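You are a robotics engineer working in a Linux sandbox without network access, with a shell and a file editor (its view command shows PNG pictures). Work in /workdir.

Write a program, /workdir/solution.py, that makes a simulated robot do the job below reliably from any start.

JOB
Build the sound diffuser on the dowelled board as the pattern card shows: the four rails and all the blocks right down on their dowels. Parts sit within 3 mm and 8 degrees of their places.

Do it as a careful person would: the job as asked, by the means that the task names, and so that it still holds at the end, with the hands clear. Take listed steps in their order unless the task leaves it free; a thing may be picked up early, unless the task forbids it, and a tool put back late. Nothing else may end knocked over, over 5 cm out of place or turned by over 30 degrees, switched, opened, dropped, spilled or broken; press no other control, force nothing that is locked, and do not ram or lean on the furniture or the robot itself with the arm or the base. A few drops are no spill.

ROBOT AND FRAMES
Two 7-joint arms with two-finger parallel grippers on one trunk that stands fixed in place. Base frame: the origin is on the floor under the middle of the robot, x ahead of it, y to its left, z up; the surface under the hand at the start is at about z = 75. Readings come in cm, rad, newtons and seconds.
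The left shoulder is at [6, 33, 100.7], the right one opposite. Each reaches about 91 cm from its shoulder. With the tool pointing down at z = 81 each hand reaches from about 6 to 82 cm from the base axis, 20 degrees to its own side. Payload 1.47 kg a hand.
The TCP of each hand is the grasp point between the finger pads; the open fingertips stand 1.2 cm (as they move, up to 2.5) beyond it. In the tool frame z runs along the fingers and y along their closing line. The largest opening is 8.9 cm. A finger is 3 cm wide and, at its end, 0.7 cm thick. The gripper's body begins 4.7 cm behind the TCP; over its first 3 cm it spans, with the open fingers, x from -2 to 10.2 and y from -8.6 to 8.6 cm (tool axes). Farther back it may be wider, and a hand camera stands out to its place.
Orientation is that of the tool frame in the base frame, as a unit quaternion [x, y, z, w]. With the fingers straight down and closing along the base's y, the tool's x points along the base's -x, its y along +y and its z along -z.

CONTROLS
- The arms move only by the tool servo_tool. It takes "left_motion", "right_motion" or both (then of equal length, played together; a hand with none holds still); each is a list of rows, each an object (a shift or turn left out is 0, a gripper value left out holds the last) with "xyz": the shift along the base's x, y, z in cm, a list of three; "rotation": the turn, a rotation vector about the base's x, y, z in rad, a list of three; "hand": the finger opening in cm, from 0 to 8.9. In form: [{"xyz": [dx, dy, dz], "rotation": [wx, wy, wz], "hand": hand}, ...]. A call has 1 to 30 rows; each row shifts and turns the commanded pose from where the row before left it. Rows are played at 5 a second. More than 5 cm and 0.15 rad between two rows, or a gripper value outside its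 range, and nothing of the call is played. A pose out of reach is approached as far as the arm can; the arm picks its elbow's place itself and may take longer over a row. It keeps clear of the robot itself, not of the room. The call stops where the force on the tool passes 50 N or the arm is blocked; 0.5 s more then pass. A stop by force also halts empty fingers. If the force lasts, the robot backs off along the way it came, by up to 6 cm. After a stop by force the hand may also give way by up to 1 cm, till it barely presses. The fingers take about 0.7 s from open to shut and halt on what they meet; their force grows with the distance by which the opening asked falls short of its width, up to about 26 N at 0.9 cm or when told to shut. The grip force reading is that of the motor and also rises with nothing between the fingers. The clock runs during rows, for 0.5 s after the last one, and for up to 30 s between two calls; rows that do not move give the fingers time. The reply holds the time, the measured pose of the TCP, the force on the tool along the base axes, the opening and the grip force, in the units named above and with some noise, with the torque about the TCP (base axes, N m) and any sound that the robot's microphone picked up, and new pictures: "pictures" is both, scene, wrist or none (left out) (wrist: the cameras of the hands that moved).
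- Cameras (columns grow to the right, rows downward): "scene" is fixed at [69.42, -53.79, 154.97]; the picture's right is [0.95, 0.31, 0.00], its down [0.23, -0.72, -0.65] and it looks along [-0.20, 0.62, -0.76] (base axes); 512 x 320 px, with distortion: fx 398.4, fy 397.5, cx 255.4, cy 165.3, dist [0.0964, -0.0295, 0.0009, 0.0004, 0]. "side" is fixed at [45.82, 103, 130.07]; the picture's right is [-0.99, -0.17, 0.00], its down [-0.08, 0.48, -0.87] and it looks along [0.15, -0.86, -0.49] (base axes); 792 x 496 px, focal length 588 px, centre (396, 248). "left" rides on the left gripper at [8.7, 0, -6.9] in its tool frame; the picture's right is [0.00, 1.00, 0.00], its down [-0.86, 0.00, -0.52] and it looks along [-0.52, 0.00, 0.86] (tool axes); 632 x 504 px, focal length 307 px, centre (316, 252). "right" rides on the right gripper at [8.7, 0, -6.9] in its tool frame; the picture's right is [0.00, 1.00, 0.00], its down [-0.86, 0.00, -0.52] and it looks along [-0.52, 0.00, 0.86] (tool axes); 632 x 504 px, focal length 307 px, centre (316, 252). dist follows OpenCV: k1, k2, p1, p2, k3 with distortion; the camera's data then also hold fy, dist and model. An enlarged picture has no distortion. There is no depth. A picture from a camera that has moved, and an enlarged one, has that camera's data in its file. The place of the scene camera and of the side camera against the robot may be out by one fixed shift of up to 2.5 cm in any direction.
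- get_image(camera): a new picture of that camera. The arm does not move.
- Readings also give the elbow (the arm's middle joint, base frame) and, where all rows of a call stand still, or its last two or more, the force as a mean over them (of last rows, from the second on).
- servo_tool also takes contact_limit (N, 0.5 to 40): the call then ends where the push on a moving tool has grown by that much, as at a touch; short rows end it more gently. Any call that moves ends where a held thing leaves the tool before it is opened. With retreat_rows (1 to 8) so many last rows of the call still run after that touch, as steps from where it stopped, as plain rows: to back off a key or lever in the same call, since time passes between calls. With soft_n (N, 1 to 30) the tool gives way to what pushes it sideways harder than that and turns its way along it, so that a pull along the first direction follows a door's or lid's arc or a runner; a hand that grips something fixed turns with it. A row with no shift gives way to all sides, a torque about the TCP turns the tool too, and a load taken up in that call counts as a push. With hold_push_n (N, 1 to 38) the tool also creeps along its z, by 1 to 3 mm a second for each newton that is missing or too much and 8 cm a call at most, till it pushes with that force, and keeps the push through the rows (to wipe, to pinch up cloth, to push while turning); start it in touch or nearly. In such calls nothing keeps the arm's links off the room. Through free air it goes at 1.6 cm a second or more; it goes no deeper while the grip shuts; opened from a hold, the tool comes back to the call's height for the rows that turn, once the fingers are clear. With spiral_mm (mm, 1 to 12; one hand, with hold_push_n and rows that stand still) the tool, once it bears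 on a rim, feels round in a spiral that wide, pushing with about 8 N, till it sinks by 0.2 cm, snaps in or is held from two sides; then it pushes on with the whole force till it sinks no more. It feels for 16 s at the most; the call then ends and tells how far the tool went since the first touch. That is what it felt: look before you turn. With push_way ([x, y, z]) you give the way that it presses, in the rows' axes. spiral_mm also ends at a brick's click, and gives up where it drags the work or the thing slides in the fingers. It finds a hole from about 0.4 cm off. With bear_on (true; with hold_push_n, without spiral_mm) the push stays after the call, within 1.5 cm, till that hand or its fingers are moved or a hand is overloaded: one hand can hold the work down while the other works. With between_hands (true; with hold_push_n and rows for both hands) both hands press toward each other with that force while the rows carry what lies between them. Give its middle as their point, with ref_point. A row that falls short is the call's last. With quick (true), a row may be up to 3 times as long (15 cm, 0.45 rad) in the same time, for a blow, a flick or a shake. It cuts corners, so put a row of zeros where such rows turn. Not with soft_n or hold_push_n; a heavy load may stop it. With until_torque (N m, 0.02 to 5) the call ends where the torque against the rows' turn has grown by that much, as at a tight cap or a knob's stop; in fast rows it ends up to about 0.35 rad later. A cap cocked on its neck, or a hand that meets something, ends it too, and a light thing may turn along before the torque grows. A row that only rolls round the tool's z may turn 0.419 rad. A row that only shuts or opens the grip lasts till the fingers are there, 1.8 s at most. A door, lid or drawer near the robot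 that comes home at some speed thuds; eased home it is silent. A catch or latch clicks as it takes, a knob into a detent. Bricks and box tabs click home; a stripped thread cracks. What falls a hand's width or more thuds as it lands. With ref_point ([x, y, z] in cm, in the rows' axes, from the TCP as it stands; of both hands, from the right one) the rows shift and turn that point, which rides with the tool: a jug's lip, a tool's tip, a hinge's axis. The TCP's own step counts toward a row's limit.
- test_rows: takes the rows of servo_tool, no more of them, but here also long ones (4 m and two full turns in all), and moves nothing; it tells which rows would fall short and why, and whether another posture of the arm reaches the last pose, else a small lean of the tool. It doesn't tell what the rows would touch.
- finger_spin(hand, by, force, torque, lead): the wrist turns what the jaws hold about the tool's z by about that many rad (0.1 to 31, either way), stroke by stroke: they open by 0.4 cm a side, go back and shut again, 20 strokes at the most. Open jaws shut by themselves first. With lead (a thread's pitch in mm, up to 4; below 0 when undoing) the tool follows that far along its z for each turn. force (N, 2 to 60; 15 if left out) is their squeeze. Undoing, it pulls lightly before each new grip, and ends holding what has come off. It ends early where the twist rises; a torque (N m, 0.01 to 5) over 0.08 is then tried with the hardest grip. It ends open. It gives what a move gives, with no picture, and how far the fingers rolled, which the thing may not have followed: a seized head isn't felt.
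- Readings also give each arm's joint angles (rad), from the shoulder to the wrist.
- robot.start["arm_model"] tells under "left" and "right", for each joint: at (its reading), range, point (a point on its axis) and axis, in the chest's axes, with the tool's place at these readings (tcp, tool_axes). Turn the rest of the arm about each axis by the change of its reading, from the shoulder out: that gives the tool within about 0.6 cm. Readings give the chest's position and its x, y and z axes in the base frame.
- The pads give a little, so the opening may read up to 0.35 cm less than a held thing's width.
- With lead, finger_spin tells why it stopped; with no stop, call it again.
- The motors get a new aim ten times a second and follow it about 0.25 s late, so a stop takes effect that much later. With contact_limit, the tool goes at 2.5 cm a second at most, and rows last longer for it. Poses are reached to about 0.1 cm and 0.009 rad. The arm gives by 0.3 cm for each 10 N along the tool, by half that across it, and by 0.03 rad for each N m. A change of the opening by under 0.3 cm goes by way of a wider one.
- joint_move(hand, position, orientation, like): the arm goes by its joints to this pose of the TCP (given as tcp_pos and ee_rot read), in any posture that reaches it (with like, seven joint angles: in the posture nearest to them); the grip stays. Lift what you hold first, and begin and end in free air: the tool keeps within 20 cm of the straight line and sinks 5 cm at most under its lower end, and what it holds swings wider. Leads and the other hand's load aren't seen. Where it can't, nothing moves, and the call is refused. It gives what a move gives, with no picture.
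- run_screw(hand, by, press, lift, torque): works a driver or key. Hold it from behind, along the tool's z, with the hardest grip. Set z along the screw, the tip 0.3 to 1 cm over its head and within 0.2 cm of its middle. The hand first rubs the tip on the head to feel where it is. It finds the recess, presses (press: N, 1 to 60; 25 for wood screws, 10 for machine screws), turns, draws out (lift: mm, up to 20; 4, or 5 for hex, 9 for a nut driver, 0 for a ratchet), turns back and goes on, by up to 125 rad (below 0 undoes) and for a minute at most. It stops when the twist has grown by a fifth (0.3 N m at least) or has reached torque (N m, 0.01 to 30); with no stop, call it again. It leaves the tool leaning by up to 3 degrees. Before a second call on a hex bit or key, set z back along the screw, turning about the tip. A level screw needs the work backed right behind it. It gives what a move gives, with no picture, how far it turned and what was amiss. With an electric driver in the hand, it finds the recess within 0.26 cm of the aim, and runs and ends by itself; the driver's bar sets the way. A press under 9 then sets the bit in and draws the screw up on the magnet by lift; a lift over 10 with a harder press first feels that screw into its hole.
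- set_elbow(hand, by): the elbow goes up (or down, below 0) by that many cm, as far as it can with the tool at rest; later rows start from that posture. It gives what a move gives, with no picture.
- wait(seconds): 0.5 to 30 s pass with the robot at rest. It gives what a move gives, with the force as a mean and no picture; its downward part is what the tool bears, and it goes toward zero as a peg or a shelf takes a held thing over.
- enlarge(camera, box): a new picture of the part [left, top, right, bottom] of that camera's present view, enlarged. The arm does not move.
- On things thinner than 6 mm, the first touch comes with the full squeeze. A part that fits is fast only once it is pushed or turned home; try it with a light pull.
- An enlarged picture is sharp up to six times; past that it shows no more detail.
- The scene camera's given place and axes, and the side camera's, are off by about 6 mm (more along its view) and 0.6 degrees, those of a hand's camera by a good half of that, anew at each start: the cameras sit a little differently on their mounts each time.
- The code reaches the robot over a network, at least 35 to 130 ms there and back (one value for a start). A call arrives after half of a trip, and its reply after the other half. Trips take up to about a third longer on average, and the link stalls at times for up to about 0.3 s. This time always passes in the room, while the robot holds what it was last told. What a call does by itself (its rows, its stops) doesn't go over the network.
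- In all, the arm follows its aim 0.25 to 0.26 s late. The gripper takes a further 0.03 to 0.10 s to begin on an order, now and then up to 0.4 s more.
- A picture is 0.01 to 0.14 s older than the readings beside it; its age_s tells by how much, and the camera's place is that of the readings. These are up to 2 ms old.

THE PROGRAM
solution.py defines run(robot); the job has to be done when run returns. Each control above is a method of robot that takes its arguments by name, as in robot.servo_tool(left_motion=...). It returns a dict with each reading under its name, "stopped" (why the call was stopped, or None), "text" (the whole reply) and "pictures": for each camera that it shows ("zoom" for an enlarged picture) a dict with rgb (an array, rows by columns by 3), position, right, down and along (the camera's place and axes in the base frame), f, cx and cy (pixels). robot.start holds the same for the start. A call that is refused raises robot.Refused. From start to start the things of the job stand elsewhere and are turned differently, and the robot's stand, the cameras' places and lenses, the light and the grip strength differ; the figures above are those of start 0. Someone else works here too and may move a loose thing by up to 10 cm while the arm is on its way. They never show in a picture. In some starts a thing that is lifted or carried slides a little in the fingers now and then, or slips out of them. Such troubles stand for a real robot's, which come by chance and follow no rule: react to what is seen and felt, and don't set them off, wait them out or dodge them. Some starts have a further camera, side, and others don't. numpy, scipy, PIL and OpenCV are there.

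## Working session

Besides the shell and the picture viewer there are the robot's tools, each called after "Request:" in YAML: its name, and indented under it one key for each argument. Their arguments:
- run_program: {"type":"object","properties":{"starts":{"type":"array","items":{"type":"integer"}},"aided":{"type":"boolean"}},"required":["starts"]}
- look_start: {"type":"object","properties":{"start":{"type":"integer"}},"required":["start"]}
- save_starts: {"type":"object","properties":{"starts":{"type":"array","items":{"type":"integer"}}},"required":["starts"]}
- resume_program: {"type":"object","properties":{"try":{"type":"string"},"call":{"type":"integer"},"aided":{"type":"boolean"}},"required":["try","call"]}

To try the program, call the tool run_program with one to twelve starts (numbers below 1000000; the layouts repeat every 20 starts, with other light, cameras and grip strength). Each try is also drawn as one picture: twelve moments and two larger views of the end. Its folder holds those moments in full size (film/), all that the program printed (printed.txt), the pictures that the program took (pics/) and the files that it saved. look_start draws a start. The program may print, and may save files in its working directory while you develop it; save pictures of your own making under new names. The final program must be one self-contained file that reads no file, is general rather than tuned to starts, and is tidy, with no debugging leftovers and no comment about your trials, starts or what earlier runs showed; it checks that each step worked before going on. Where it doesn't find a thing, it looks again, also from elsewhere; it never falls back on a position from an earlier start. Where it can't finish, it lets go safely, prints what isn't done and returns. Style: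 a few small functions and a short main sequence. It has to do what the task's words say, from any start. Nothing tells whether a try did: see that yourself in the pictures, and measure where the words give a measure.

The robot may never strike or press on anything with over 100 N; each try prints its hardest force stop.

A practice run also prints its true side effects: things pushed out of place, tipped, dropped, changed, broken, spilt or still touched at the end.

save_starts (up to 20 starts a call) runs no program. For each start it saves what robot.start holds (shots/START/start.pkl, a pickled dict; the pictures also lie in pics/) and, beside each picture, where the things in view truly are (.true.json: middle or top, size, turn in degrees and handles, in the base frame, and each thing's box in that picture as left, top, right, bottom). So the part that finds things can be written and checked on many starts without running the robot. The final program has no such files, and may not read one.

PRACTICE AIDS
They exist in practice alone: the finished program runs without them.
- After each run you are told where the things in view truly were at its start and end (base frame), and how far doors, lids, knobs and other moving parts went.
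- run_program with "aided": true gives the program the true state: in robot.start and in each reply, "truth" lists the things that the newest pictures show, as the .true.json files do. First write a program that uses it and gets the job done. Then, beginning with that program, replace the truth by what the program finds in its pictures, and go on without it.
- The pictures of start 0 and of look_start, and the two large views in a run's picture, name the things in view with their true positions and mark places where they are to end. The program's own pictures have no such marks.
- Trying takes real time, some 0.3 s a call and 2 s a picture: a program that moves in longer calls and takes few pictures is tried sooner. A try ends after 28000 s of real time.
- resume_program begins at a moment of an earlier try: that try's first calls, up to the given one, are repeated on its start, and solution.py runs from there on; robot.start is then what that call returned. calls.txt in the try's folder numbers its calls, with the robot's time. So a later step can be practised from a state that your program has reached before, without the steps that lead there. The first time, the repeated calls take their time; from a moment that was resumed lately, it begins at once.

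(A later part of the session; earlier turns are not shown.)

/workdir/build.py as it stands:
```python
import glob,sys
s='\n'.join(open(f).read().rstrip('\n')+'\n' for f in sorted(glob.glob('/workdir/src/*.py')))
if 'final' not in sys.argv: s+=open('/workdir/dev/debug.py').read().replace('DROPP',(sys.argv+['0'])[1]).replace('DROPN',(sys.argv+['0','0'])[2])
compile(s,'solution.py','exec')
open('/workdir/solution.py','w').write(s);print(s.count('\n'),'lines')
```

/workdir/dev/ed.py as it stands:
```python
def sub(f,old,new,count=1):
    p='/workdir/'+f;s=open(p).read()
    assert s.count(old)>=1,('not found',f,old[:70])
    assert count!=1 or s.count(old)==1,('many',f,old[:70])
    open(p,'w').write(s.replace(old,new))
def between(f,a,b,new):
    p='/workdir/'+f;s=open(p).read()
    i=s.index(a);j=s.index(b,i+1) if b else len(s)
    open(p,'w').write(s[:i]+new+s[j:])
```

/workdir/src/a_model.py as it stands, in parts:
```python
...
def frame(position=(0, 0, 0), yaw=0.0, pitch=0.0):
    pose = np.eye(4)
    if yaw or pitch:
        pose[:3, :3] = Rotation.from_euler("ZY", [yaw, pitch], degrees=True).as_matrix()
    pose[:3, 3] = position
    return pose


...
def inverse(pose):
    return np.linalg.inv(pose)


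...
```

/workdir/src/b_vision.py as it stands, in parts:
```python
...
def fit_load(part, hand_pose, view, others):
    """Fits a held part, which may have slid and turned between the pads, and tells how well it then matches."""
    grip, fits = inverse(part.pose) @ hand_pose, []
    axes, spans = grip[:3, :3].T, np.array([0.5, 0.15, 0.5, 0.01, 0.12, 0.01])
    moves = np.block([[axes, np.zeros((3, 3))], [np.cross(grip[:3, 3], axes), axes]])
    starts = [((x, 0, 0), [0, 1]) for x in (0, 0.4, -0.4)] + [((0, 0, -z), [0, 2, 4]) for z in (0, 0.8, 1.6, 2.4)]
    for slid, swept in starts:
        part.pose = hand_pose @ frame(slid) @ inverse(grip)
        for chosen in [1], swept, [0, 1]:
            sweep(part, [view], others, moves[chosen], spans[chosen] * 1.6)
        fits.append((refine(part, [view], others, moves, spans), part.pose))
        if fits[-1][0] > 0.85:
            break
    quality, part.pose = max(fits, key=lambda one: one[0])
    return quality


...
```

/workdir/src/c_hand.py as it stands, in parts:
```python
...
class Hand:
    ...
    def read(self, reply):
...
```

```bash
cd /workdir && sed -n 1,310p src/d_job.py
```

```text
# ---------------------------------------------------------------- planning

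PAD = frame((0, 0, 1.2))
SLIDE = 2.0


def attempt(step, *arguments):
    """Takes the step and tells whether it worked."""
    try:
        step(*arguments)
    except Trouble as trouble:
        print(trouble)
        return False
    return True


def symmetries(kind):
    """The turns about its z after which a part looks the same."""
    return [frame(yaw=yaw) for yaw in range(0, 360, 180 if kind == "rail" else 90)]


def passing(part, grip):
    """The opening at which the fingers pass the part."""
    return part.width(grip) + (0.8 if part.kind == "rail" else 1.2)


def seating_grips(kind):
    """Hand poses in a part's frame from which it can be seated, the better ones first."""
    depths, shifts = ((0.7, -0.1), (0, -2, 2, -4)) if kind == "rail" else ((2.2, 0.9), (0,))
    return [frame((shift, 0, SIZES[kind][2] / 2 - depth)) @ PAD for depth, shift in itertools.product(depths, shifts)]


def rests(part, grip):
    """The ways to put a part in that grip on the table, the nearest to upright first."""
    ways = [part.flattened(turn) for turn in QUARTER_TURNS if turn[:3, 1] @ grip[:3, 1] > 0.9]
    ways = [way for way in ways if (way.pose @ grip)[2, 2] > -0.1]
    return sorted(ways, key=lambda way: (headroom(way.pose @ grip) < 0.05, way.turns_from_upright(),
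                                         -(way.pose @ grip)[2, 2]))


def awkwardness(pose):
    """Grows as the hand leans and as its body comes near the table."""
    return 4 * (1 - pose[2, 2]) + 0.7 * max(3 - headroom(pose, HULL[HULL[:, 2] > 4]), 0)


def moving_grips(part):
    """Hand poses in the part's frame for moving it; first those that turn it upright with ease."""
    found = []
    for turn in QUARTER_TURNS:
        length, width, height = part.extents(turn)
        if width > 7.6 or (part.pose @ turn)[2, 2] < 0.55:
            continue
        shifts = np.linspace(-1, 1, 5 if length > 6 else 3) * max(length / 2 - 1.5, 0.7)
        for lean, depth, shift in itertools.product(range(-45, 91, 15), (2.0, 1.3, 0.7, 0.0), shifts):
            grip = turn @ frame((shift, 0, height / 2 - depth), 0, lean) @ PAD
            pose = part.pose @ grip
            if pose[2, 2] > -0.1 and headroom(pose) > 0.25 and clearance(part, gripper_boxes(pose, width)[-4:]) > 0.5:
                rest = rests(part, grip)[0]
                effort = max(awkwardness(pose), awkwardness(rest.pose @ grip))
                found.append((rest.turns_from_upright(), effort + 0.1 * abs(shift) + (2 - depth) ** 2 / 2, grip))
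    return [grip for *_, grip in sorted(found, key=lambda one: one[:2])]


def touched(boxes, things, margin):
    owners, solids = zip(*((thing, box) for thing in things for box in thing.solids()))
    return {thing for thing, gap in zip(owners, gaps(boxes, solids).min(0)) if gap < margin}


def in_the_way(part, grip, things, margin):
    """The things that the gripper would touch while it comes to hold the part in that grip."""
    pose, opening = part.pose @ grip, passing(part, grip)
    boxes = gripper_boxes(pose, opening) + gripper_boxes(pose, part.width(grip))[:6:5]
    if pose[2, 2] < 0.99:
        boxes += gripper_boxes(pose @ frame((0, 0, 4.5)), opening)
    return touched(boxes, things, margin)


class Table:
    """What is known of the table, and how the hands go about above it and look at it."""

    def __init__(self, robot):
        self.builder, self.helper = Hand(robot, "left"), Hand(robot, "right")
        self.board, self.card, self.room, self.loose = None, None, None, []

    @property
    def hands(self):
        return self.builder, self.helper

    def things(self, but=None):
        return [thing for thing in (self.board, self.card, *self.loose) if thing and thing is not but]

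    def open_slots(self, kind):
        return [slot for slot in self.board.slots if slot.kind == kind and not slot.filled]

    def missing(self, kind):
        known = self.loose + [hand.load for hand in self.hands if hand.load]
        return len(self.open_slots(kind)) - sum(part.kind == kind for part in known)

    def above(self, pose, load=None, grip=None, way=None):
        """The pose raised till the gripper, and the load in that grip even if it slides, can level out over things.

        These are all things, or where a way is given, those that stand along it.
        """
        tops = np.vstack([[0, 0, 0]] + [box.grid() if way is not None else box.corners()
                                        for thing in self.things(but=load) for box in thing.solids()])
        points = np.vstack([HULL, Part(load.kind, raised(inverse(grip), -SLIDE)).grid()]) if load else HULL
        heights = points @ unit(np.linspace((0, 0, 1), pose[2, :3], 5)).T
        if way is None:
            under = max(tops[:, 2].max(), TABLE + SIZES["brown"][2])
        else:
            aside = np.linalg.norm(tops[:, None, :2] - way, axis=2).min(1)
            radii = np.sqrt(np.maximum(np.square(points).sum(1)[:, None] - heights ** 2, 0))
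            under = np.where(aside < radii[..., None] + 2.5, tops[:, 2], TABLE + 2).max(2)
        return raised(pose, max((under + 2 - heights).max() - pose[2, 3], 0))

    # ---- going places

    def route(self, hand, target):
        """The poses over the hand and over the target between which it passes everything. Loads are carried low."""
        way = np.linspace(hand.aim[:2, 3], target[:2, 3], 30) if hand.load else None
        return [self.above(pose, hand.load, hand.grip, way) for pose in (hand.aim, target)]

    def fly(self, hand, target):
        """Takes the hand over everything to a pose above the target."""
        lifted, over = self.route(hand, target)
        hand.parked = False
        if lifted[2, 3] > hand.aim[2, 3] + 0.3:
            hand.go(lifted)
        hand.go(over, turn=hand.turn_to(over), opening=None if hand.load else OPEN)

    def straighten(self, hand):
        if hand.tangled() and not hand.load:
            hand.move(raised(self.above(hand.aim), 6))
            hand.untangle()

    def park(self, hand):
        if not hand.parked:
            self.straighten(hand)
            self.fly(hand, frame((28, 50 * hand.sign, 108), 90 * hand.sign))
            hand.parked = True

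    def make_ready(self, hand):
        """Gets the other hand out of the way, and this one into its usual posture."""
        self.park(self.helper if hand is self.builder else self.builder)
        self.straighten(hand)

    def view_from(self, hand, x, y, z, yaw, pitch=0):
        """A picture from that pose of the hand, or from as near to it as the arm gets."""
        pose = frame((x, y, z), yaw, pitch)
        pose[0, 3] += max(24 - apply(pose, (0, 0, HAND_LENGTH))[0], 0)
        while hand.stretch(pose) > ARM_LENGTH:
            pose[:2, 3] += unit(hand.shoulder[:2] - pose[:2, 3])
        while abs(hand.wrist_for(pose)) >= WRIST_RANGE:
            pose = pose @ frame(yaw=-5 * hand.sign * np.sign(hand.wrist_for(pose)))
        self.make_ready(hand)
        with contextlib.suppress(OutOfReach):
            self.fly(hand, pose)
        view = hand.look()
        if hand.load:
            view.in_front.append(Part(hand.load.kind, hand.load.pose))
        return view

    # ---- finding things

    def find_board(self):
        board = copy.copy(self.board) or Board(frame((48, 19, TABLE + BOARD_SIZE[2] / 2)))
        yaw, (x, y) = heading(board.pose), board.centre[:2]
        for dx, dy in (0, 0), (8, -12), (-8, 12), (8, 12), (-8, -12), (0, -30):
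            view = self.view_from(self.builder, x + dx - 6, y + dy, 106, 180, 16)
            area = (x + dx - 20, x + dx + 20, y + dy - 25, y + dy + 25)
            for board.pose in search(board, [view], area, np.arange(yaw - 45, yaw + 45, 3), 3):
                if fit(board, [view], self.loose) > 0.55:
                    self.board = board
                    return view
        raise Trouble("the board was not found")

    def find_pattern(self):
        x, y = self.board.centre[:2]
        for dx, dy, *rest in (11, 6, 103, 180, 31), (9, 10, 106, 90), (1, 0, 106, 10), (14, -6, 105, 180, 31):
            reading = read_card(self.view_from(self.builder, x + dx, y + dy, *rest), self.board)
            if reading:
                self.board.lay_out(reading[0])
                self.card = reading[1]
                return
        raise Trouble("the card could not be read")

    def calibrate(self, hand, views, moves):
        if fit_mount(hand, self.board, views, self.loose, moves) < 0.55:
            raise Trouble("the pictures of the board do not agree")

    def scan(self, hand, shift=0):
        """Pictures of the table on the hand's own side of the board."""
        x, y = self.board.centre[:2]
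        return [self.view_from(hand, x + dx + shift, y + hand.sign * (dy + shift), 108, hand.sign * yaw)
                for dx, dy, yaw in ((-6, 42, 270), (6, 24, 270), (6, 32, 90), (-6, 18, 90))]

    def survey(self):
        """Finds the board, the pattern and the parts, and measures how the cameras sit on the hands."""
        self.card, self.loose = None, []
        views = [self.find_board()]
        self.builder, self.helper = sorted(self.hands, key=lambda hand: hand.stretch(self.board.pose))
        x, y = self.board.centre[:2]
        views += [self.view_from(self.builder, x + dx, y + dy, z, yaw)
                  for dx, dy, z, yaw in ((0, -2, 101, 90), (0, 5, 96, 180), (5, 1, 103, 270))]
        self.calibrate(self.builder, [view for view in views if view.camera is self.builder], ON_TABLE)
        self.find_pattern()
        views += self.scan(self.builder)
        far_side = self.scan(self.helper)
        self.calibrate(self.helper, far_side, ON_TABLE[:0])
        self.take_stock(views + far_side)
        self.room = Delaunay([corner[:2] for thing in (self.board, *self.loose) for corner in thing.corners()])

    def still_there(self, thing, views):
        """Refits a thing that the pictures show well; False where they show its place without it."""
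        others, twin = self.things(but=thing), copy.copy(thing)
        if match(twin, views, others)[1] < 30:
            return True
        quality = fit(twin, views, others)
        if quality > 0.55:
            thing.pose = twin.pose
        return quality > (0.45 if len(views) > 1 else 0.3)

    def check_loose(self, views):
        """Forgets the loose parts that are not where they were, and gives them."""
        gone = [part for part in self.loose if not self.still_there(part, views)]
        self.loose = [part for part in self.loose if part not in gone]
        return gone

    def candidates(self, kind, views, spot):
        """Fitted poses of such a part with their match: standing anywhere, or lying any way near the spot."""
        x, y = self.board.centre[:2]
        yaws = range(-90, 90, 3) if kind == "rail" else range(-45, 45, 6)
        for pose in search(Part(kind, np.eye(4)).flattened(), views, (x - 28, x + 36, y - 58, y + 58), yaws, 10):
            part = Part(kind, pose)
            yield fit(part, views, self.things()), part
        for turn in FACES_UP[:3 if kind == "rail" else 2] if spot is not None else ():
            for pose in hunt(kind, turn, views, self.things(), spot):
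                part = Part(kind, pose)
                yield fit_freely(part, views, self.things()), part

    def believes(self, part, quality, views):
        """Whether a fitted part is real. The many edges of the board and the card call for a better match."""
        others = self.things()
        doubtful = clearance(part, [self.board]) < 0.5 or clearance(part, [self.card]) < 0.5 and not part.stands()
        return (quality > (0.68 if doubtful else 0.55)
                and clearance(part, [self.board, *self.loose]) > -0.9 and self.card.distance(part.centre) > 0.5
                and match(part, views, others)[1] >= 30 and has_its_colour(part, views, others))

    def take_stock(self, views, spot=None):
        """Checks the loose parts and searches for the missing ones."""
        self.check_loose(views)
        found = [one for kind in filter(self.missing, SIZES) for one in self.candidates(kind, views, spot)]
        for quality, part in sorted(found, key=lambda one: -one[0]):
            if self.missing(part.kind) and self.believes(part, quality, views):
                self.note(part, views)

    def note(self, part, views):
        """Adds a part that was found, with its hole at the likelier end; it may also sit in a slot of its own."""
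        for slot in self.open_slots(part.kind):
            if np.linalg.norm(self.board.part_in(slot).centre - part.centre) < 0.4 and abs(part.pose[2, 2]) > 0.998:
                slot.filled = True
                return
        ends = sorted((part, part.reversed()), key=lambda one: -one.pose[2, 2])
        self.loose.append(max(ends, key=lambda one: lightness_of_top(one, views, self.things())))

    def look_around(self, spot):
        """Takes stock from all round the spot."""
        hand = min(self.hands, key=lambda hand: np.linalg.norm(spot[:2] - hand.shoulder[:2]))
        views = [self.view_from(hand, spot[0] + dx, spot[1] + dy, 108, yaw, pitch) for dx, dy, yaw, pitch in
                 ((0, -4, 90, 0), (-15, 0, 180, 25), (-6, 0, 180, 20), (6, 0, 180, 5), (0, 4, 270, 0))]
        if not self.still_there(self.board, views):
            self.find_board()
        self.take_stock(views, spot)

    def look_everywhere(self):
        """Takes stock all over the table, till nothing is missing."""
        for dx, dy in (0, 0), (0, 28), (0, -28), (18, 22), (18, -22), (0, 48), (0, -48):
            if any(map(self.missing, SIZES)):
                self.look_around(self.board.centre + (dx, dy, 0) + RANDOM.uniform(-3, 3, 3))


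class Job(Table):
    """The steps of the job. `failed` holds the hand poses of picks and placings that did not work."""

    def __init__(self, robot):
        super().__init__(robot)
        self.failed = []

    # ---- choosing grips and places

    def gets_to(self, hand, part, grip):
        pose = part.pose @ grip
        return pose[2, 2] > -0.1 and hand.reaches(pose) and hand.reaches(self.above(pose, part, grip))

    def tried(self, pose):
        return any(np.allclose(pose[:3, :3], bad[:3, :3], atol=0.2) and np.allclose(pose, bad, atol=2)
                   for bad in self.failed)

    def holds(self, hands, part, grips):
        """The ways to take the part: what is in the way, part, hand and grip."""
        for grip, hand in itertools.product(grips, hands):
            if not self.tried(part.pose @ grip) and self.gets_to(hand, part, grip):
                yield in_the_way(part, grip, self.things(but=part), 0.25), part, hand, grip

    def drags(self, part):
        """The ways to drag the part till it can be taken: what is in the way, hand, its first pose and the shift."""
        others, grips, turn = self.things(but=part), moving_grips(part), part.uppermost()
        top, yaw = apply(part.pose @ turn, part.extents(turn) * (0, 0, 0.5)), heading(part.pose @ turn)
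        for reach, bearing in itertools.product((2.5, 5, 9), range(0, 360, 45)):
```

```bash
cd /workdir && sed -n 311,600p src/d_job.py; cat dev/debug.py
```

```text
            way = apply(frame(yaw=yaw + bearing), (reach, 0, 0))
            path = [Part(part.kind, frame(share * way) @ part.pose) for share in (0.25, 0.5, 0.75, 1)]
            if all(in_the_way(path[-1], grip, [self.board, self.card], 0.8) for grip in grips):
                continue
            for quarter, hand in itertools.product((0, 90, 180, 270), self.hands):
                start = frame(top + (0, 0, fingertip(0)), yaw + quarter)
                fingers = [box for share in (0, 0.5, 1) for box in gripper_boxes(frame(share * way) @ start, 0)]
                if not self.tried(start) and hand.reaches(self.above(start)) and hand.reaches(frame(way) @ start):
                    yield touched(fingers, others, 0.1) | touched(path, others, -0.3), hand, start, way

    def seats(self, part, grip):
        """The builder's ways to seat the part, best with the camera over the board: what is in the way, slot, turn."""
        ways, others = [], self.things(but=part)
        for slot, turn in itertools.product(self.open_slots(part.kind), symmetries(part.kind)):
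            seated = self.board.part_in(slot)
            if self.gets_to(self.builder, seated, turn @ grip):
                pose = seated.pose @ turn @ grip
                shaft = Box(raised(seated.pose, 10), 2 * seated.half + (0, 0, 20))
                on_top = {other for other in self.loose if not other.stands() and clearance(shaft, [other]) < 0.1}
                blockers = on_top | in_the_way(seated, turn @ grip, others, 0.15)
                ways.append((len(blockers), pose[:3, 0] @ (self.board.centre - pose[:3, 3]), blockers, slot, turn))
        return [way[2:] for way in sorted(ways, key=lambda way: way[:2])]

    def easiest(self, plans, waiting=()):
        """The first of the plans with the fewest things in its way, all of them loose and not waiting for it."""
        best = None
        for plan in plans:
            if plan[0] <= set(self.loose) - set(waiting) and (not best or len(plan[0]) < len(best[0])):
                best = plan
                if not plan[0]:
                    break
        return best

    def free_spots(self, part):
        """Roomy places in the work area; best those near the part and the board and away from the table's edge."""
        spots = self.board.centre + list(itertools.product(np.arange(-15, 9, 1.5), np.arange(-45, 45, 1.5), [0]))
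        spots = spots[self.room.find_simplex(spots[:, :2]) >= 0]
        for place in [part.centre] + [pose[:3, 3] for pose in self.failed]:
            spots = spots[np.linalg.norm(spots[:, :2] - place[:2], axis=1) > 5]
        room = np.minimum(np.min([thing.distance(spots) for thing in self.things()], 0), 8)
        cost = sum(0.04 * np.linalg.norm(spots - thing.centre, axis=1) for thing in (part, self.board))
        cost += 0.3 * np.maximum(self.board.centre[0] - 7 - spots[:, 0], 0) - room
        spots = spots[[index for index in np.argsort(cost) if room[index] > 2]]
        return spots[first_of_each(spots / 4)]

    def place_for(self, hand):
        """The hand's load as it is to be put down: as near to upright as may be, and in the builder's reach."""
        part, grip, spots = hand.load, hand.grip, self.free_spots(hand.load)
        for rest, spot, turn in itertools.product(rests(part, grip), spots, (0, 45, -45, 90, -90, 135, -135, 180)):
            yaw = heading(hand.pose) - heading(rest.pose @ grip) + turn
            placed = Part(part.kind, frame((*spot[:2], 0), yaw) @ frame((*-rest.centre[:2], 0)) @ rest.pose)
            pose = placed.pose @ grip
            if (self.builder.stretch(frame((*spot[:2], 100))) < ARM_LENGTH - 2 and self.gets_to(hand, placed, grip)
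                    and clearance(placed, self.things()) > 1 and not in_the_way(placed, grip, self.things(), 0.8)
                    and hand.can_follow(*self.route(hand, pose), pose)):
                return placed
        raise Trouble("there is no room to set a part down")

    # ---- handling

    def pick(self, part, hand, grip):
        """Checks the part from above and grips it; False where it proves that this grip will not do."""
        pose = part.pose @ grip
        self.failed.append(pose)
        self.make_ready(hand)
        lookout = raised(pose @ frame((0, 0, 4.5)), 4.5)
        if not hand.can_follow(*self.route(hand, lookout), pose):
            return False
        self.fly(hand, lookout)
        view = hand.look()
        self.loose.remove(part)
        if fit(part, [view], self.things(), spans=(0.9, 0.9, 0.12)) < 0.45:
            raise Trouble(f"the {part.kind} part is not where it was", part.centre)
        self.loose.append(part)
        for gone in self.check_loose([view]):
            raise Trouble(f"the {gone.kind} part is not where it was", gone.centre)
        if lightness_of_top(part, [view], self.things(but=part)) < HOLE_SHADE:
            part.pose = part.reversed().pose
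            return False
        if in_the_way(part, grip, self.things(but=part), 0.1):
            raise Trouble("something is in the way of the fingers", part.centre)
        hand.go(part.pose @ grip @ frame((0, 0, 4.5)), opening=passing(part, grip), contact_limit=6)
        hand.go(part.pose @ grip, contact_limit=6)
        hand.set_fingers(0)
        self.loose.remove(part)
        if abs(hand.opening - part.width(grip)) > 0.4:
            hand.set_fingers(hand.opening + 1.2)
            raise Trouble("the fingers missed the part", part.centre)
        self.failed.pop()
        hand.take(part)
        return True

    def see_load(self, hand, view):
        """Measures how the load lies in the fingers."""
        twin = copy.copy(hand.load)
        quality = fit_load(twin, hand.pose, view, self.things())
        if quality > 0.45:
            hand.load.pose, hand.grip = twin.pose, inverse(twin.pose) @ hand.pose
        return quality > 0.45

    def release(self, hand):
        """Lets go, draws back and takes a picture."""
        part, hand.load = hand.load, None
        hand.set_fingers(passing(part, hand.grip))
        hand.move(self.above(raised(hand.aim, 6)))
        return hand.look()

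    def set_down(self, hand):
        """Puts the load on the table."""
        part, placed = hand.load, self.place_for(hand)
        self.failed.append(placed.pose @ hand.grip)
        self.fly(hand, placed.pose @ hand.grip)
        self.see_load(hand, hand.look())
        pose = placed.pose @ hand.grip
        hand.go(raised(pose, 1.2), contact_limit=6)
        hand.move(raised(pose, -0.8), step=0.2, contact_limit=4)
        self.failed.pop()
        part.pose = part.flattened().pose
        self.loose.append(part)
        for gone in self.check_loose([self.release(hand)]):
            raise Trouble(f"the {gone.kind} part did not stay in its place", gone.centre)

    def drag(self, hand, start, way):
        """Slides a part along under the tips of the shut fingers, and looks at what came of it."""
        self.failed.append(start)
        self.make_ready(hand)
        self.fly(hand, start)
        hand.set_fingers(0)
        if hand.move(raised(start, 1), contact_limit=4) or hand.move(raised(start, -1), step=0.2, contact_limit=2):
            hand.stroke(way)
        hand.move(self.above(hand.aim))
        self.look_around(hand.pose[:3, 3])

    def move_aside(self, part, waiting=()):
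        """Moves the part, or first what is in the way of that, to a free spot, and turns it toward upright."""
        hold = self.easiest(self.holds(self.hands, part, moving_grips(part)), waiting)
        blockers, *plan = hold or self.easiest(self.drags(part), waiting) or [None]
        if blockers:
            self.move_aside(max(blockers, key=lambda other: other.centre[2]), (*waiting, part))
        elif hold:
            if self.pick(*plan):
                self.set_down(plan[1])
        elif plan:
            self.drag(*plan)
        else:
            self.failed.clear()
            self.loose.remove(part)
            raise Trouble(f"no hand gets at the {part.kind} part", part.centre, 2)

    def way_in(self, slot):
        """How far above its seat a part first comes among its neighbours, and a shift that keeps it off them."""
        seated = self.board.part_in(slot)
        near = [part for part in self.board.boxes()[1:] if clearance(seated, [part]) < 1]
        if not near:
            return DOWEL_HEIGHT, np.zeros(3)
        shifts = list(itertools.product((0, -0.12, 0.12), (0, -0.12, 0.12), [0])) @ self.board.pose[:3, :3].T
        spaces = gaps([Part(slot.kind, frame(shift) @ seated.pose) for shift in shifts], near)
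        cost = np.exp(-spaces / 0.1).sum(1) + 0.1 * np.linalg.norm(shifts, axis=1)
        return max(2 * part.half[2] for part in near), shifts[cost.argmin()]

    def line_up(self, slot, turn):
        """Measures the board and the load, and gives the hand's pose at the seat."""
        hand, twin = self.builder, copy.copy(self.board)
        view = hand.look()
        if fit(twin, [view], [*self.loose, hand.load], spans=(0.6, 0.6, 0.04)) < 0.45:
            self.find_board()
            raise Trouble("the board was not where it had been", self.board.centre)
        self.board.pose = twin.pose
        if not self.see_load(hand, view):
            raise Trouble("the part is not seen in the fingers")
        return self.board.pose @ slot.pose @ turn @ hand.grip

    def lower(self, pose, entry, aside):
        """Lowers the load gently, keeping its foot in line, and tells whether it came right down."""
        hand = self.builder
        foot = apply(inverse(hand.grip), (0, 0, -hand.load.half[2]))
        for height, shift in (entry + 0.7, aside), (max(entry - 0.5, 2.2), aside), (2.2, aside), (2.0, 0 * aside):
            target = raised(frame(shift) @ pose, height)
            target[:2, 3] += (pose - hand.pose)[:2, :3] @ foot * (height < entry + 0.7)
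            if hand.move(target, step=0.35, contact_limit=4):
                return False
        hand.press()
        return hand.pose[2, 3] < pose[2, 3] + 0.3

    def check_seated(self, slot, view):
        """Makes sure from a picture that the part sits in its slot, right down."""
        part, upward = self.board.part_in(slot), np.eye(6)[[2]]
        slot.filled = False
        sweep(part, [view], self.things(), upward, np.array([2.0]))
        quality = refine(part, [view], self.things(), np.eye(6)[:3], (0.05, 0.05, 0.5))
        slot.filled = quality > 0.4 and part.centre[2] < self.board.part_in(slot).centre[2] + 0.6
        if not slot.filled:
            raise Trouble(f"the {slot.kind} part is not right down on its dowels", part.centre)

    def seat(self, slot, turn):
        """Puts the load onto its dowels, and lets go once it is right down."""
        hand = self.builder
        self.fly(hand, self.board.pose @ slot.pose @ turn @ hand.grip)
        entry, aside = self.way_in(slot)
        if hand.load.centre[2] > self.board.part_in(slot).centre[2] + entry + 3.5:
            hand.move(raised(self.line_up(slot, turn), entry + 1.3), contact_limit=6)
        for nudge in (0, 0), (0, 0), (0.12, 0), (-0.12, 0), (0, 0.12), (0, -0.12):
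            pose = frame((*nudge, 0)) @ self.line_up(slot, turn)
            if self.lower(pose, entry, aside):
                slot.filled = True
                return self.check_seated(slot, self.release(hand))
            hand.move(raised(hand.aim, max(pose[2, 3] + entry + 1.3 - hand.aim[2, 3], 1)), step=1)
        raise Trouble(f"the {slot.kind} part does not go onto its dowels")

    def seatings(self, parts):
        """The builder's ways to take one of these parts and seat it: what is in the way, part, hand and grip."""
        for grip in seating_grips(parts[0].kind):
            for there, *_ in self.seats(parts[0], grip)[:1]:
                for part in parts:
                    grips = [turn @ grip for turn in symmetries(part.kind) if part.pose[2, 2] > 0.85]
                    yield from ((there | here, *rest) for here, *rest in self.holds([self.builder], part, grips))

    def advance(self, kind):
        """Seats one part of that kind, or makes one ready for that. Fallen parts come first."""
        hand = self.builder
        parts = sorted((part for part in self.loose if part.kind == kind), key=lambda part: -hand.stretch(part.pose))
        if not parts:
            raise Trouble(f"the next {kind} part was not found", weight=5)
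        for part in self.loose:
            if not part.stands() and (part.kind == kind or clearance(part, [self.board]) < 1):
                return self.move_aside(part)
        plan = self.easiest(self.seatings(parts))
        if not plan or plan[0]:
            self.move_aside(max(plan[0], key=lambda other: other.centre[2]) if plan else parts[0])
        elif self.pick(*plan[1:]):
            for blockers, slot, turn in self.seats(hand.load, hand.grip)[:1]:
                return self.seat(slot, turn)
            self.set_down(hand)

    def recover(self, spots):
        """Gets the hands empty and clear, and looks again at the spots where something went wrong."""
        for hand in self.hands:
            if hand.load:
                self.set_down(hand)
        while spots:
            self.look_around(spots[-1])
            spots.pop()
        self.look_everywhere()

    def build(self):
        """Works on till every slot is filled, or too much has gone wrong with one of them."""
        spots, setbacks, upset = [], collections.Counter(), False
        while kinds := [slot.kind for slot in self.board.slots if not slot.filled]:
            setbacks[len(kinds)] += 0.3
            if setbacks[len(kinds)] > 15:
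                return
            try:
                if upset:
                    self.recover(spots)
                    upset = False
                self.advance(min(kinds, key=list(SIZES).index))
            except Trouble as trouble:
                print(trouble)
                setbacks[len(kinds)] += trouble.weight
                spots, upset = spots + [trouble.spot] * (trouble.spot is not None), True

    def leave_load(self, hand):
        """Lowers the load where the hand is, till it touches, and lets go."""
        hand.move(raised(hand.aim, TABLE - hand.aim[2, 3]), contact_limit=4)
        self.release(hand)

    def finish(self):
        """Lets go of anything still held, parks the hands and says what is not done."""
        for hand, step in itertools.product(self.hands, (self.set_down, self.leave_load)):
            if hand.load:
                attempt(step, hand)
        for hand in self.hands:
            attempt(self.park, hand)
        left = [slot.kind for slot in self.board.slots if not slot.filled] if self.card else ["everything"]
        print("Not done, still to be seated: " + ", ".join(left) if left else "The diffuser is built.")


def run(robot):
    job = Job(robot)
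    try:
        if any(attempt(job.survey) for _ in range(3)):
            job.build()
    except robot.Refused as refusal:
        print(refusal)
    job.finish()


# ================================================================ development hooks
import warnings; warnings.simplefilter('ignore')
import pickle as _pk, time as _tm, traceback as _tb, functools as _ft
_LOG=open('log.txt','w'); _T0=_tm.time(); _S={'t':0,'n':0,'truth':None,'job':None}; _V=[]
np.set_printoptions(suppress=True,linewidth=250,precision=2)
def _log(*a): print(f"[{_S['n']} t={_S['t']:.0f} r={_tm.time()-_T0:.0f}]",*a,file=_LOG,flush=True)
def _p(M): return f"{M[:3,3].round(2)} {Rotation.from_matrix(M[:3,:3]).as_euler('ZYX',degrees=True).round(1)}"
def _d(a):
    if isinstance(a,Hand): return a.side
    if isinstance(a,Part): return f"{a.kind}@{_p(a.pose)}"
    if isinstance(a,Slot): return f"slot {a.kind} {a.pose[:2,3].round(1)}"
    if isinstance(a,np.ndarray) and a.shape==(4,4): return _p(a)
    if isinstance(a,(list,tuple,set)): return '('+', '.join(map(_d,a))+')' if len(a)<5 else f'[{len(a)}]'
    if isinstance(a,np.ndarray) and a.ndim==2: return ''
    if isinstance(a,float): return f'{a:.2f}'
    if isinstance(a,(View,Job,Box)): return type(a).__name__
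    return str(a)
def _trace(cls,name,after=None):
    f=getattr(cls,name)
    def g(self,*a,**k):
        _log('>',name,*map(_d,a),k or '')
        r=f(self,*a,**k)
        if after: _log('<',name,after(self,r,*a))
        return r
    setattr(cls,name,g)
class _Robot:
    def __init__(s,r): s.r=r; s.start=r.start; s.Refused=r.Refused
    def __getattr__(s,name):
        f=getattr(s.r,name)
        def g(**k):
            r=f(**k); _S['n']+=1; _S['t']=r.get('time',_S['t'])
            if r.get('truth'): _S['truth']=r['truth']
            if r.get('stopped'): _log('   STOP',r['stopped'].replace('the force on the tool changed by as much as was asked; the commanded pose now lies on the row\'s line, as far along as the tool got','touch'))
            for key in r:
                if 'sound' in key: _log('   NOTE',key,r[key])
            return r
        return g
_move=Hand.move
def _mv(self,target,*a,**k):
    try: return _move(self,target,*a,**k)
    finally:
        e=self.pose@inverse(target)
        _log('  move',self.side[0],_p(target),'err',(self.pose[:3,3]-target[:3,3]).round(2),np.degrees(rotation_of(e).as_rotvec()).round(2),'F',self.force,'o',self.opening,'q',self.joints[4:].round(),round(self.wrist_for(target)),'st',round(self.stretch(target)),k.get('contact_limit',''))
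Hand.move=_mv
_look=Hand.look
def _lk(self):
    v=_look(self); j=_S['job']; v.n=_S['n']
    _V.append(dict(n=v.n,side=self.side,pose=self.pose,opening=self.opening,mount=self.mount,given=v.given,truth=_S['truth'],
        board=j.board and (j.board.pose,[(s.kind,s.filled) for s in j.board.slots]),card=j.card and j.card.pose,loose=[(p.kind,p.pose) for p in j.loose],load=self.load and (self.load.kind,self.grip)))
    _log('  look',self.side); return v
Hand.look=_lk
_fit=fit
def fit(body,views,*a,**k):
    p=body.pose; q=_fit(body,views,*a,**k)
    if len(views)==1 and (q<.5 or 'spans' in k): _log('   fit',body.kind,f'{q:.2f}',_p(body.pose),'moved',_p(inverse(p)@body.pose))
    return q
_fl=fit_load
def fit_load(part,hp,view,others):
    g=inverse(hp)@part.pose; q=_fl(part,hp,view,others); L=inverse(hp)@part.pose
    _log('   load',f'{q:.2f}','in hand',L[:3,3].round(2),'slid',(L-g)[:3,3].round(2),np.degrees(rotation_of(L@inverse(g)).as_rotvec()).round(1)); return q
_rf=refine
def refine(body,views,others,moves,spans):
    q=_rf(body,views,others,moves,spans)
    if len(moves)==3 and spans[0]==0.05: _log('   seated',body.kind,f'{q:.2f} dz {body.centre[2]-body.half[2]-76.8:.2f}')
    return q
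_cd=Job.candidates
def _cand(self,kind,views,spot):
    C=list(_cd(self,kind,views,spot))
    if spot is not None: _log('   cands',kind,[f'{q:.2f}{p.centre.round(1)}{p.pose[2,:3].round(2)}' for q,p in sorted(C,key=lambda c:-c[0])[:3]])
    return C
Job.candidates=_cand
_lt=lightness_of_top
def lightness_of_top(part,views,others):
    r=_lt(part,views,others)
    if r<.9 and r!=HOLE_SHADE or len(views)>1 and not part.stands() and part.kind!='rail': _log('   HOLE',f'{r:.2f}',len(views),_d(part))
    return r
_pf=Job.place_for
def _plf(self,hand):
    r=_pf(self,hand); _log('   place',_d(r),'hand',_p(r.pose@hand.grip)); return r
Job.place_for=_plf
_cf=Hand.can_follow
def _cfo(self,a,b,c):
    r=_cf(self,a,b,c)
    if not r: _log('  move cannot',_p(c))
    return r
Hand.can_follow=_cfo
_trace(Hand,'untangle',lambda s,r:s.joints.round())
_DROP=float('DROPP'); _R=np.random.default_rng()
_play=Hand.play
def _pl(self,rows,**o):
    if self.load and len(rows)>3 and not o and _S.get('drops',0)<DROPN and _R.random()<_DROP:
        _S['drops']=_S.get('drops',0)+1
        k=_R.integers(len(rows)*2//3 if rows[0]['xyz'][2]>1 else 1,len(rows)); w=_R.normal(0,1,3)*(1,1,0); w*=_R.uniform(0,.1)/np.linalg.norm(w)
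        _log('INJECT',self.load.kind,k,len(rows))
        _play(self,rows[:k]+[{'xyz':[0,0,0],'rotation':w.tolist()}]*3+[{'hand':7.},{'xyz':[0,0,0]},{'xyz':[0,0,0]}])
        _play(self,[{'hand':0.,'rotation':(-w).tolist()}]+[{'rotation':(-w).tolist()}]*2+[{'xyz':[0,0,0]}]*3)
        self.aim=self.pose.copy(); self.check_load()
    return _play(self,rows,**o)
Hand.play=_pl
_trace(Job,'lower',lambda s,r,pose,e,a:f'{r} high {s.builder.pose[2,3]-pose[2,3]:.2f} entry {e} off {(s.builder.pose@inverse(s.builder.grip)@[0,0,-s.builder.load.half[2],1]-pose@inverse(s.builder.grip)@[0,0,-s.builder.load.half[2],1])[:2]} turn {np.degrees(rotation_of(s.builder.pose@inverse(pose)).as_rotvec()).round(1)} aside {a[:2]}')
for _n in 'pick drag set_down move_aside seat recover look_around find_board'.split(): _trace(Job,_n)
_trace(Job,'calibrate',lambda s,r,h,*a:_p(h.mount)+' board '+_p(s.board.pose))
_trace(Job,'take_stock',lambda s,r,*a:' '.join(f'{p.kind}{p.centre.round(1)}{p.pose[2,:3].round(2)}' for p in s.loose if not p.stands())+str([s.missing(k) for k in SIZES]))
_trace(Job,'find_pattern',lambda s,r:''.join(x.kind[0] for x in s.board.slots))
_init=Job.__init__
def _in(self,robot): _S['job']=self; _init(self,robot)
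Job.__init__=_in
_ti=Trouble.__init__
def _tr(self,*a): _log('!!! TROUBLE',*a); _ti(self,*a)
Trouble.__init__=_tr
_run=run
def run(robot):
    try: _run(_Robot(robot))
    except Exception: _log(_tb.format_exc()); print(_tb.format_exc()[-600:])
    finally:
        _log('end'); _pk.dump(_V,open('views.pkl','wb')); _LOG.close()
```

```bash
cd /workdir && cat /tmp/v.py; cat dev/loadtest.py; cat dev/ev.sh dev/span.sh dev/brief.sh; cat dev/common.py
```

```text
exec(open('/workdir/dev/common.py').read())
R=views('019_start25');ims=[]
for n in 100,121:
    v=getview(R[n]);ims.append(draw(v,[v.load],[v.board],2)[0:760,340:930])
    for dx in np.arange(-.5,.7,.1):
        p=Part('rail',v.hand@frame((dx,0,0))@inverse(v.hand)@v.load.pose);x0=(inverse(v.hand)@p.pose)[0,3]
        q=fit_load(p,v.hand,v,[v.board]);print(f'{x0:.2f}->{(inverse(v.hand)@p.pose)[0,3]:.2f}/{q:.2f}',end=' ')
    print()
save(ims,2)
exec(open('/workdir/dev/common.py').read())
import re
t=time.time()
for run in sys.argv[1:]:
    R=views(run);out=[]
    for l in open(f'/workdir/runs/{run}/log.txt'):
        m=re.match(r'\[(\d+) .*load ([\d.]+) in hand \[(.*?)\] slid \[(.*?)\]',l)
        if not m: continue
        v=getview(R[int(m[1])]);g=inverse(v.hand)@v.load.pose
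        q=fit_load(v.load,v.hand,v,[x for x in v.things if x is not v.load]);L=inverse(v.hand)@v.load.pose
        old=np.array(m[3].split(),float)
        if q<.75 or abs(L[:3,3]-old).max()>.1: print(run[4:],m[1],v.load.kind,'old',m[2],old,'new %.2f'%q,L[:3,3].round(2),np.degrees(rotation_of(L@inverse(g)).as_rotvec()).round(1),'was',g[:3,3].round(2))
        out.append(q)
    print(run,len(out),np.round(np.percentile(out,[0,10,50]),2),round(time.time()-t))
# events only
for r in "$@"; do echo "== $r: $(grep -c 'seated' runs/$r/log.txt) seated, $(grep -c 'lower False' runs/$r/log.txt) misses, $(grep -c '> set_down' runs/$r/log.txt) set-downs, $(tail -1 runs/$r/log.txt)"
grep "TROUBLE\|INJECT\|HOLE\|cands\|NOTE\|Error\|STOP" runs/$r/log.txt | grep -v "touch$\|held thing left" | sed 's/  */ /g; s/ r=[0-9]*//; s/ t=[0-9]*//; s/\[ /[/g; s/ \]/]/g; s/!!! TROUBLE/!/' | cut -c1-${W:-130}; done
grep -v "look left\|look right\|> take_stock${X}" runs/$1/log.txt | sed 's/  */ /g; s/ r=[0-9]*//; s/\[ /[/g; s/ \]/]/g' | awk -F'[][ ]' "(\$2>=$2 && \$2<=$3)" | sed 's/ t=[0-9]*//; s/ q \[.*st [0-9]*//' | cut -c1-${W:-160}
grep -v "  move \|look left\|look right\|STOP stopped in row .*touch$\|> release\|> lower\|> take_stock\|> calibrate\|> find_pattern" runs/$1/log.txt | sed 's/  */ /g; s/ r=[0-9]*//; s/\[ /[/g; s/ \]/]/g' | cut -c1-${2:-150}
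import sys,pickle,glob,time,json
import numpy as np,cv2
np.set_printoptions(suppress=True,linewidth=200,precision=3)
for f in sorted(glob.glob('/workdir/src/*.py')): exec(compile(open(f).read(),f,'exec'))
class Cam:
    def __init__(s): s.mount=np.eye(4);s.tint=np.zeros(3)
def toolpose(r,h):
    T=frame(r[h+'_tcp_pos']);T[:3,:3]=Rotation.from_quat(r[h+'_ee_rot']).as_matrix();return T@np.diag([-1,1,-1,1])
def load(run):
    L=pickle.load(open(run+'/log.pkl','rb'));C={'left':Cam(),'right':Cam()};V=[]
    for tag,cam,box,p,r,truth in L:
        if cam not in C: continue
        v=View(p,C[cam],toolpose(r,cam),r[cam+'_opening']);v.tag=tag;v.name=cam;v.truth=truth;v.rgb=p['rgb'];V.append(v)
    return C,V
def truth_of(s):
    T={}
    for f in glob.glob(f'/workdir/shots/{s%20}/pics/*.true.json'):
        for t in json.load(open(f))['things']: T[(t['name'],tuple(t['centre']))]=t
    return list(T.values())
def draw(v,bodies,others=(),scale=1,gamma=.7):
    im=(255*(np.clip(v.image,0,255)/255)**gamma).astype('u1')
    if scale!=1: im=cv2.resize(im,None,fx=scale,fy=scale,interpolation=cv2.INTER_CUBIC)
    for b in bodies:
        P,T=b.contour(v)
        s=v.sees(P,[x for o in {b,*others,*bodies} for x in o.boxes()])
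        for q in v.project(P[s]): cv2.circle(im,tuple(np.round(((q+.5)*scale-.5)*16).astype(int)),12,(0,255,0),-1,cv2.LINE_AA,4)
    return im
def save(ims,cols,name='pics/a.png'):
    ims=list(ims)
    while len(ims)%cols: ims.append(ims[0]*0)
    cv2.imwrite('/workdir/'+name,np.vstack([np.hstack(ims[i:i+cols]) for i in range(0,len(ims),cols)])[...,::-1])
def mstr(M): return f"{M[:3,3].round(3)} {np.degrees(Rotation.from_matrix(M[:3,:3]).as_rotvec()).round(2)}"
def views(run):
    """recorded views of a run: dict n -> View with .job-like state"""
    out={}
    F=[f for f in glob.glob(f'/workdir/runs/{run}/pics/*.png') if not f.split('/')[-1].startswith('000')]
    F.sort(key=lambda f:int(f.split('/')[-1].split('_')[0]))
    for d,f in zip(pickle.load(open(f'/workdir/runs/{run}/views.pkl','rb')),F):
        out[d['n']]=(d,f)
    return out
def getview(rec):
    d,f=rec
    g=d['given'];c=Cam();c.mount=d['mount']
    rgb=cv2.imread(f)[...,::-1]
    v=View(dict(position=g[:3,3],right=g[:3,0],down=g[:3,1],along=g[:3,2],f=306.9,cx=316,cy=252,rgb=rgb),c,d['pose'],d['opening'])
    v.d=d;v.rgb=rgb;v.board=None;v.hand=d['pose']
    if d['board']:
        v.board=Board(d['board'][0]);k=[x[0] for x in d['board'][1][4:]];v.board.lay_out([k[i:i+4] for i in range(0,16,4)])
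        for s,x in zip(v.board.slots,d['board'][1]): s.filled=x[1]
    v.loose=[Part(*x) for x in d['loose']]
    v.load=d['load'] and Part(d['load'][0],d['pose']@inverse(d['load'][1]))
    v.things=[x for x in [v.board,*v.loose,v.load] if x]
    return v
```

```bash
cd /workdir && python3 - <<'E'
exec(open('dev/ed.py').read())
sub('src/b_vision.py','''    starts = [((x, 0, 0), [0, 1]) for x in (0, 0.4, -0.4)] + [((0, 0, -z), [0, 2, 4]) for z in (0, 0.8, 1.6, 2.4)]
    for slid, swept in starts:
        part.pose = hand_pose @ frame(slid) @ inverse(grip)
        for chosen in [1], swept, [0, 1]:
''','''    starts = [((0, 0, 0), [[0, 1], [0, 1]])] + [((x, 0, 0), []) for x in (0, 0.4, -0.4)]
    starts += [((0, 0, -z), [[0, 2, 4], [0, 1]]) for z in (0, 0.8, 1.6, 2.4)]
    for slid, sweeps in starts:
        part.pose = hand_pose @ frame(slid) @ inverse(grip)
        for chosen in [1], *sweeps:
''')
E
python3 /tmp/v.py; python3 dev/loadtest.py 019_start25 019_start33 019_start24 2>&1 | cut -c1-150
```

```text
-0.94->-0.36/0.78 -0.84->-0.35/0.78 -0.74->-0.35/0.78 -0.64->-0.23/0.79 -0.54->-0.07/0.89 -0.44->-0.07/0.89 -0.34->-0.02/0.89 -0.24->-0.02/0.89 -0.14->-0.07/0.89 -0.04->-0.07/0.89 0.06->-0.02/0.89 0.16->-0.07/0.89 
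-0.97->-0.36/0.77 -0.87->-0.36/0.77 -0.77->-0.35/0.77 -0.67->-0.32/0.77 -0.57->-0.07/0.87 -0.47->-0.07/0.87 -0.37->-0.02/0.87 -0.27->-0.02/0.87 -0.17->-0.07/0.87 -0.07->-0.07/0.87 0.03->-0.07/0.87 0.13->-0.07/0.87 
start25 91 rail old 0.74 [-0.31 -0.06 -2.11] new 0.88 [-0.06 -0.05 -2.19] [ 0.1 -0.2 -0.3] was [-0.1   0.   -1.78]
start25 93 rail old 0.80 [-0.44 -0.08 -2.09] new 0.85 [-0.04 -0.08 -2.21] [0.1 0.4 0. ] was [-0.31 -0.06 -2.11]
start25 100 rail old 0.78 [-0.44 -0.05 -2.09] new 0.89 [-0.07 -0.05 -2.19] [0.  0.6 0.1] was [-0.44 -0.08 -2.09]
start25 107 rail old 0.80 [-0.37 -0.09 -2.11] new 0.92 [-0.08 -0.09 -2.2 ] [ 0.   0.4 -0.1] was [-0.44 -0.05 -2.09]
start25 114 rail old 0.81 [-0.47 -0.1  -2.09] new 0.87 [-0.05 -0.09 -2.23] [0.1 0.3 0.1] was [-0.37 -0.09 -2.11]
start25 553 brown old 0.68 [ 0.22 -0.06 -5.35] new 0.68 [ 0.22 -0.06 -5.35] [ 0.   0.7 -0.1] was [ 0.1  -0.   -5.17]
start25 588 brown old 0.71 [ 0.1   0.09 -5.52] new 0.71 [ 0.1   0.09 -5.52] [ 0.7 -0.1 -0.2] was [ 0.12  0.   -5.35]
start25 620 brown old 0.66 [-0.01  0.   -5.46] new 0.66 [-0.01  0.   -5.46] [-0.   0.  -0.2] was [-0.07 -0.   -5.24]
start25 652 brown old 0.72 [ 0.2   0.05 -6.75] new 0.72 [ 0.2   0.05 -6.75] [-0.2 -0.1 -0.4] was [ 0.15 -0.   -6.57]
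019_start25 48 [0.66 0.77 0.84] 30
start33 80 rail old 0.89 [-4.01 -0.1  -2.61] new 0.85 [-3.91 -0.1  -2.66] [-0.  -0.1 -0.1] was [-4.01  0.   -2.56]
start33 350 teal old 0.80 [-0.22 -0.09 -4.39] new 0.82 [-0.09 -0.08 -4.47] [-0.   0.9 -0.5] was [-0.27  0.   -4.25]
start33 458 brown old 0.74 [ 0.11 -0.03 -5.77] new 0.74 [ 0.11 -0.03 -5.77] [0.3 0.5 0. ] was [ 0.08 -0.   -5.55]
019_start33 38 [0.74 0.79 0.84] 48
start24 315 teal old 0.71 [ 0.14 -0.11 -4.15] new 0.71 [ 0.14 -0.11 -4.15] [ 0.3 -1.   0.1] was [ 0.04  0.   -3.99]
start24 432 brown old 0.73 [ 0.02 -0.03 -5.46] new 0.73 [ 0.01 -0.03 -5.46] [ 0.4  0.3 -0. ] was [ 0.08  0.   -5.29]
019_start24 35 [0.71 0.77 0.83] 70
```

```bash
cd /workdir && python3 build.py
```

```text
1559 lines
```

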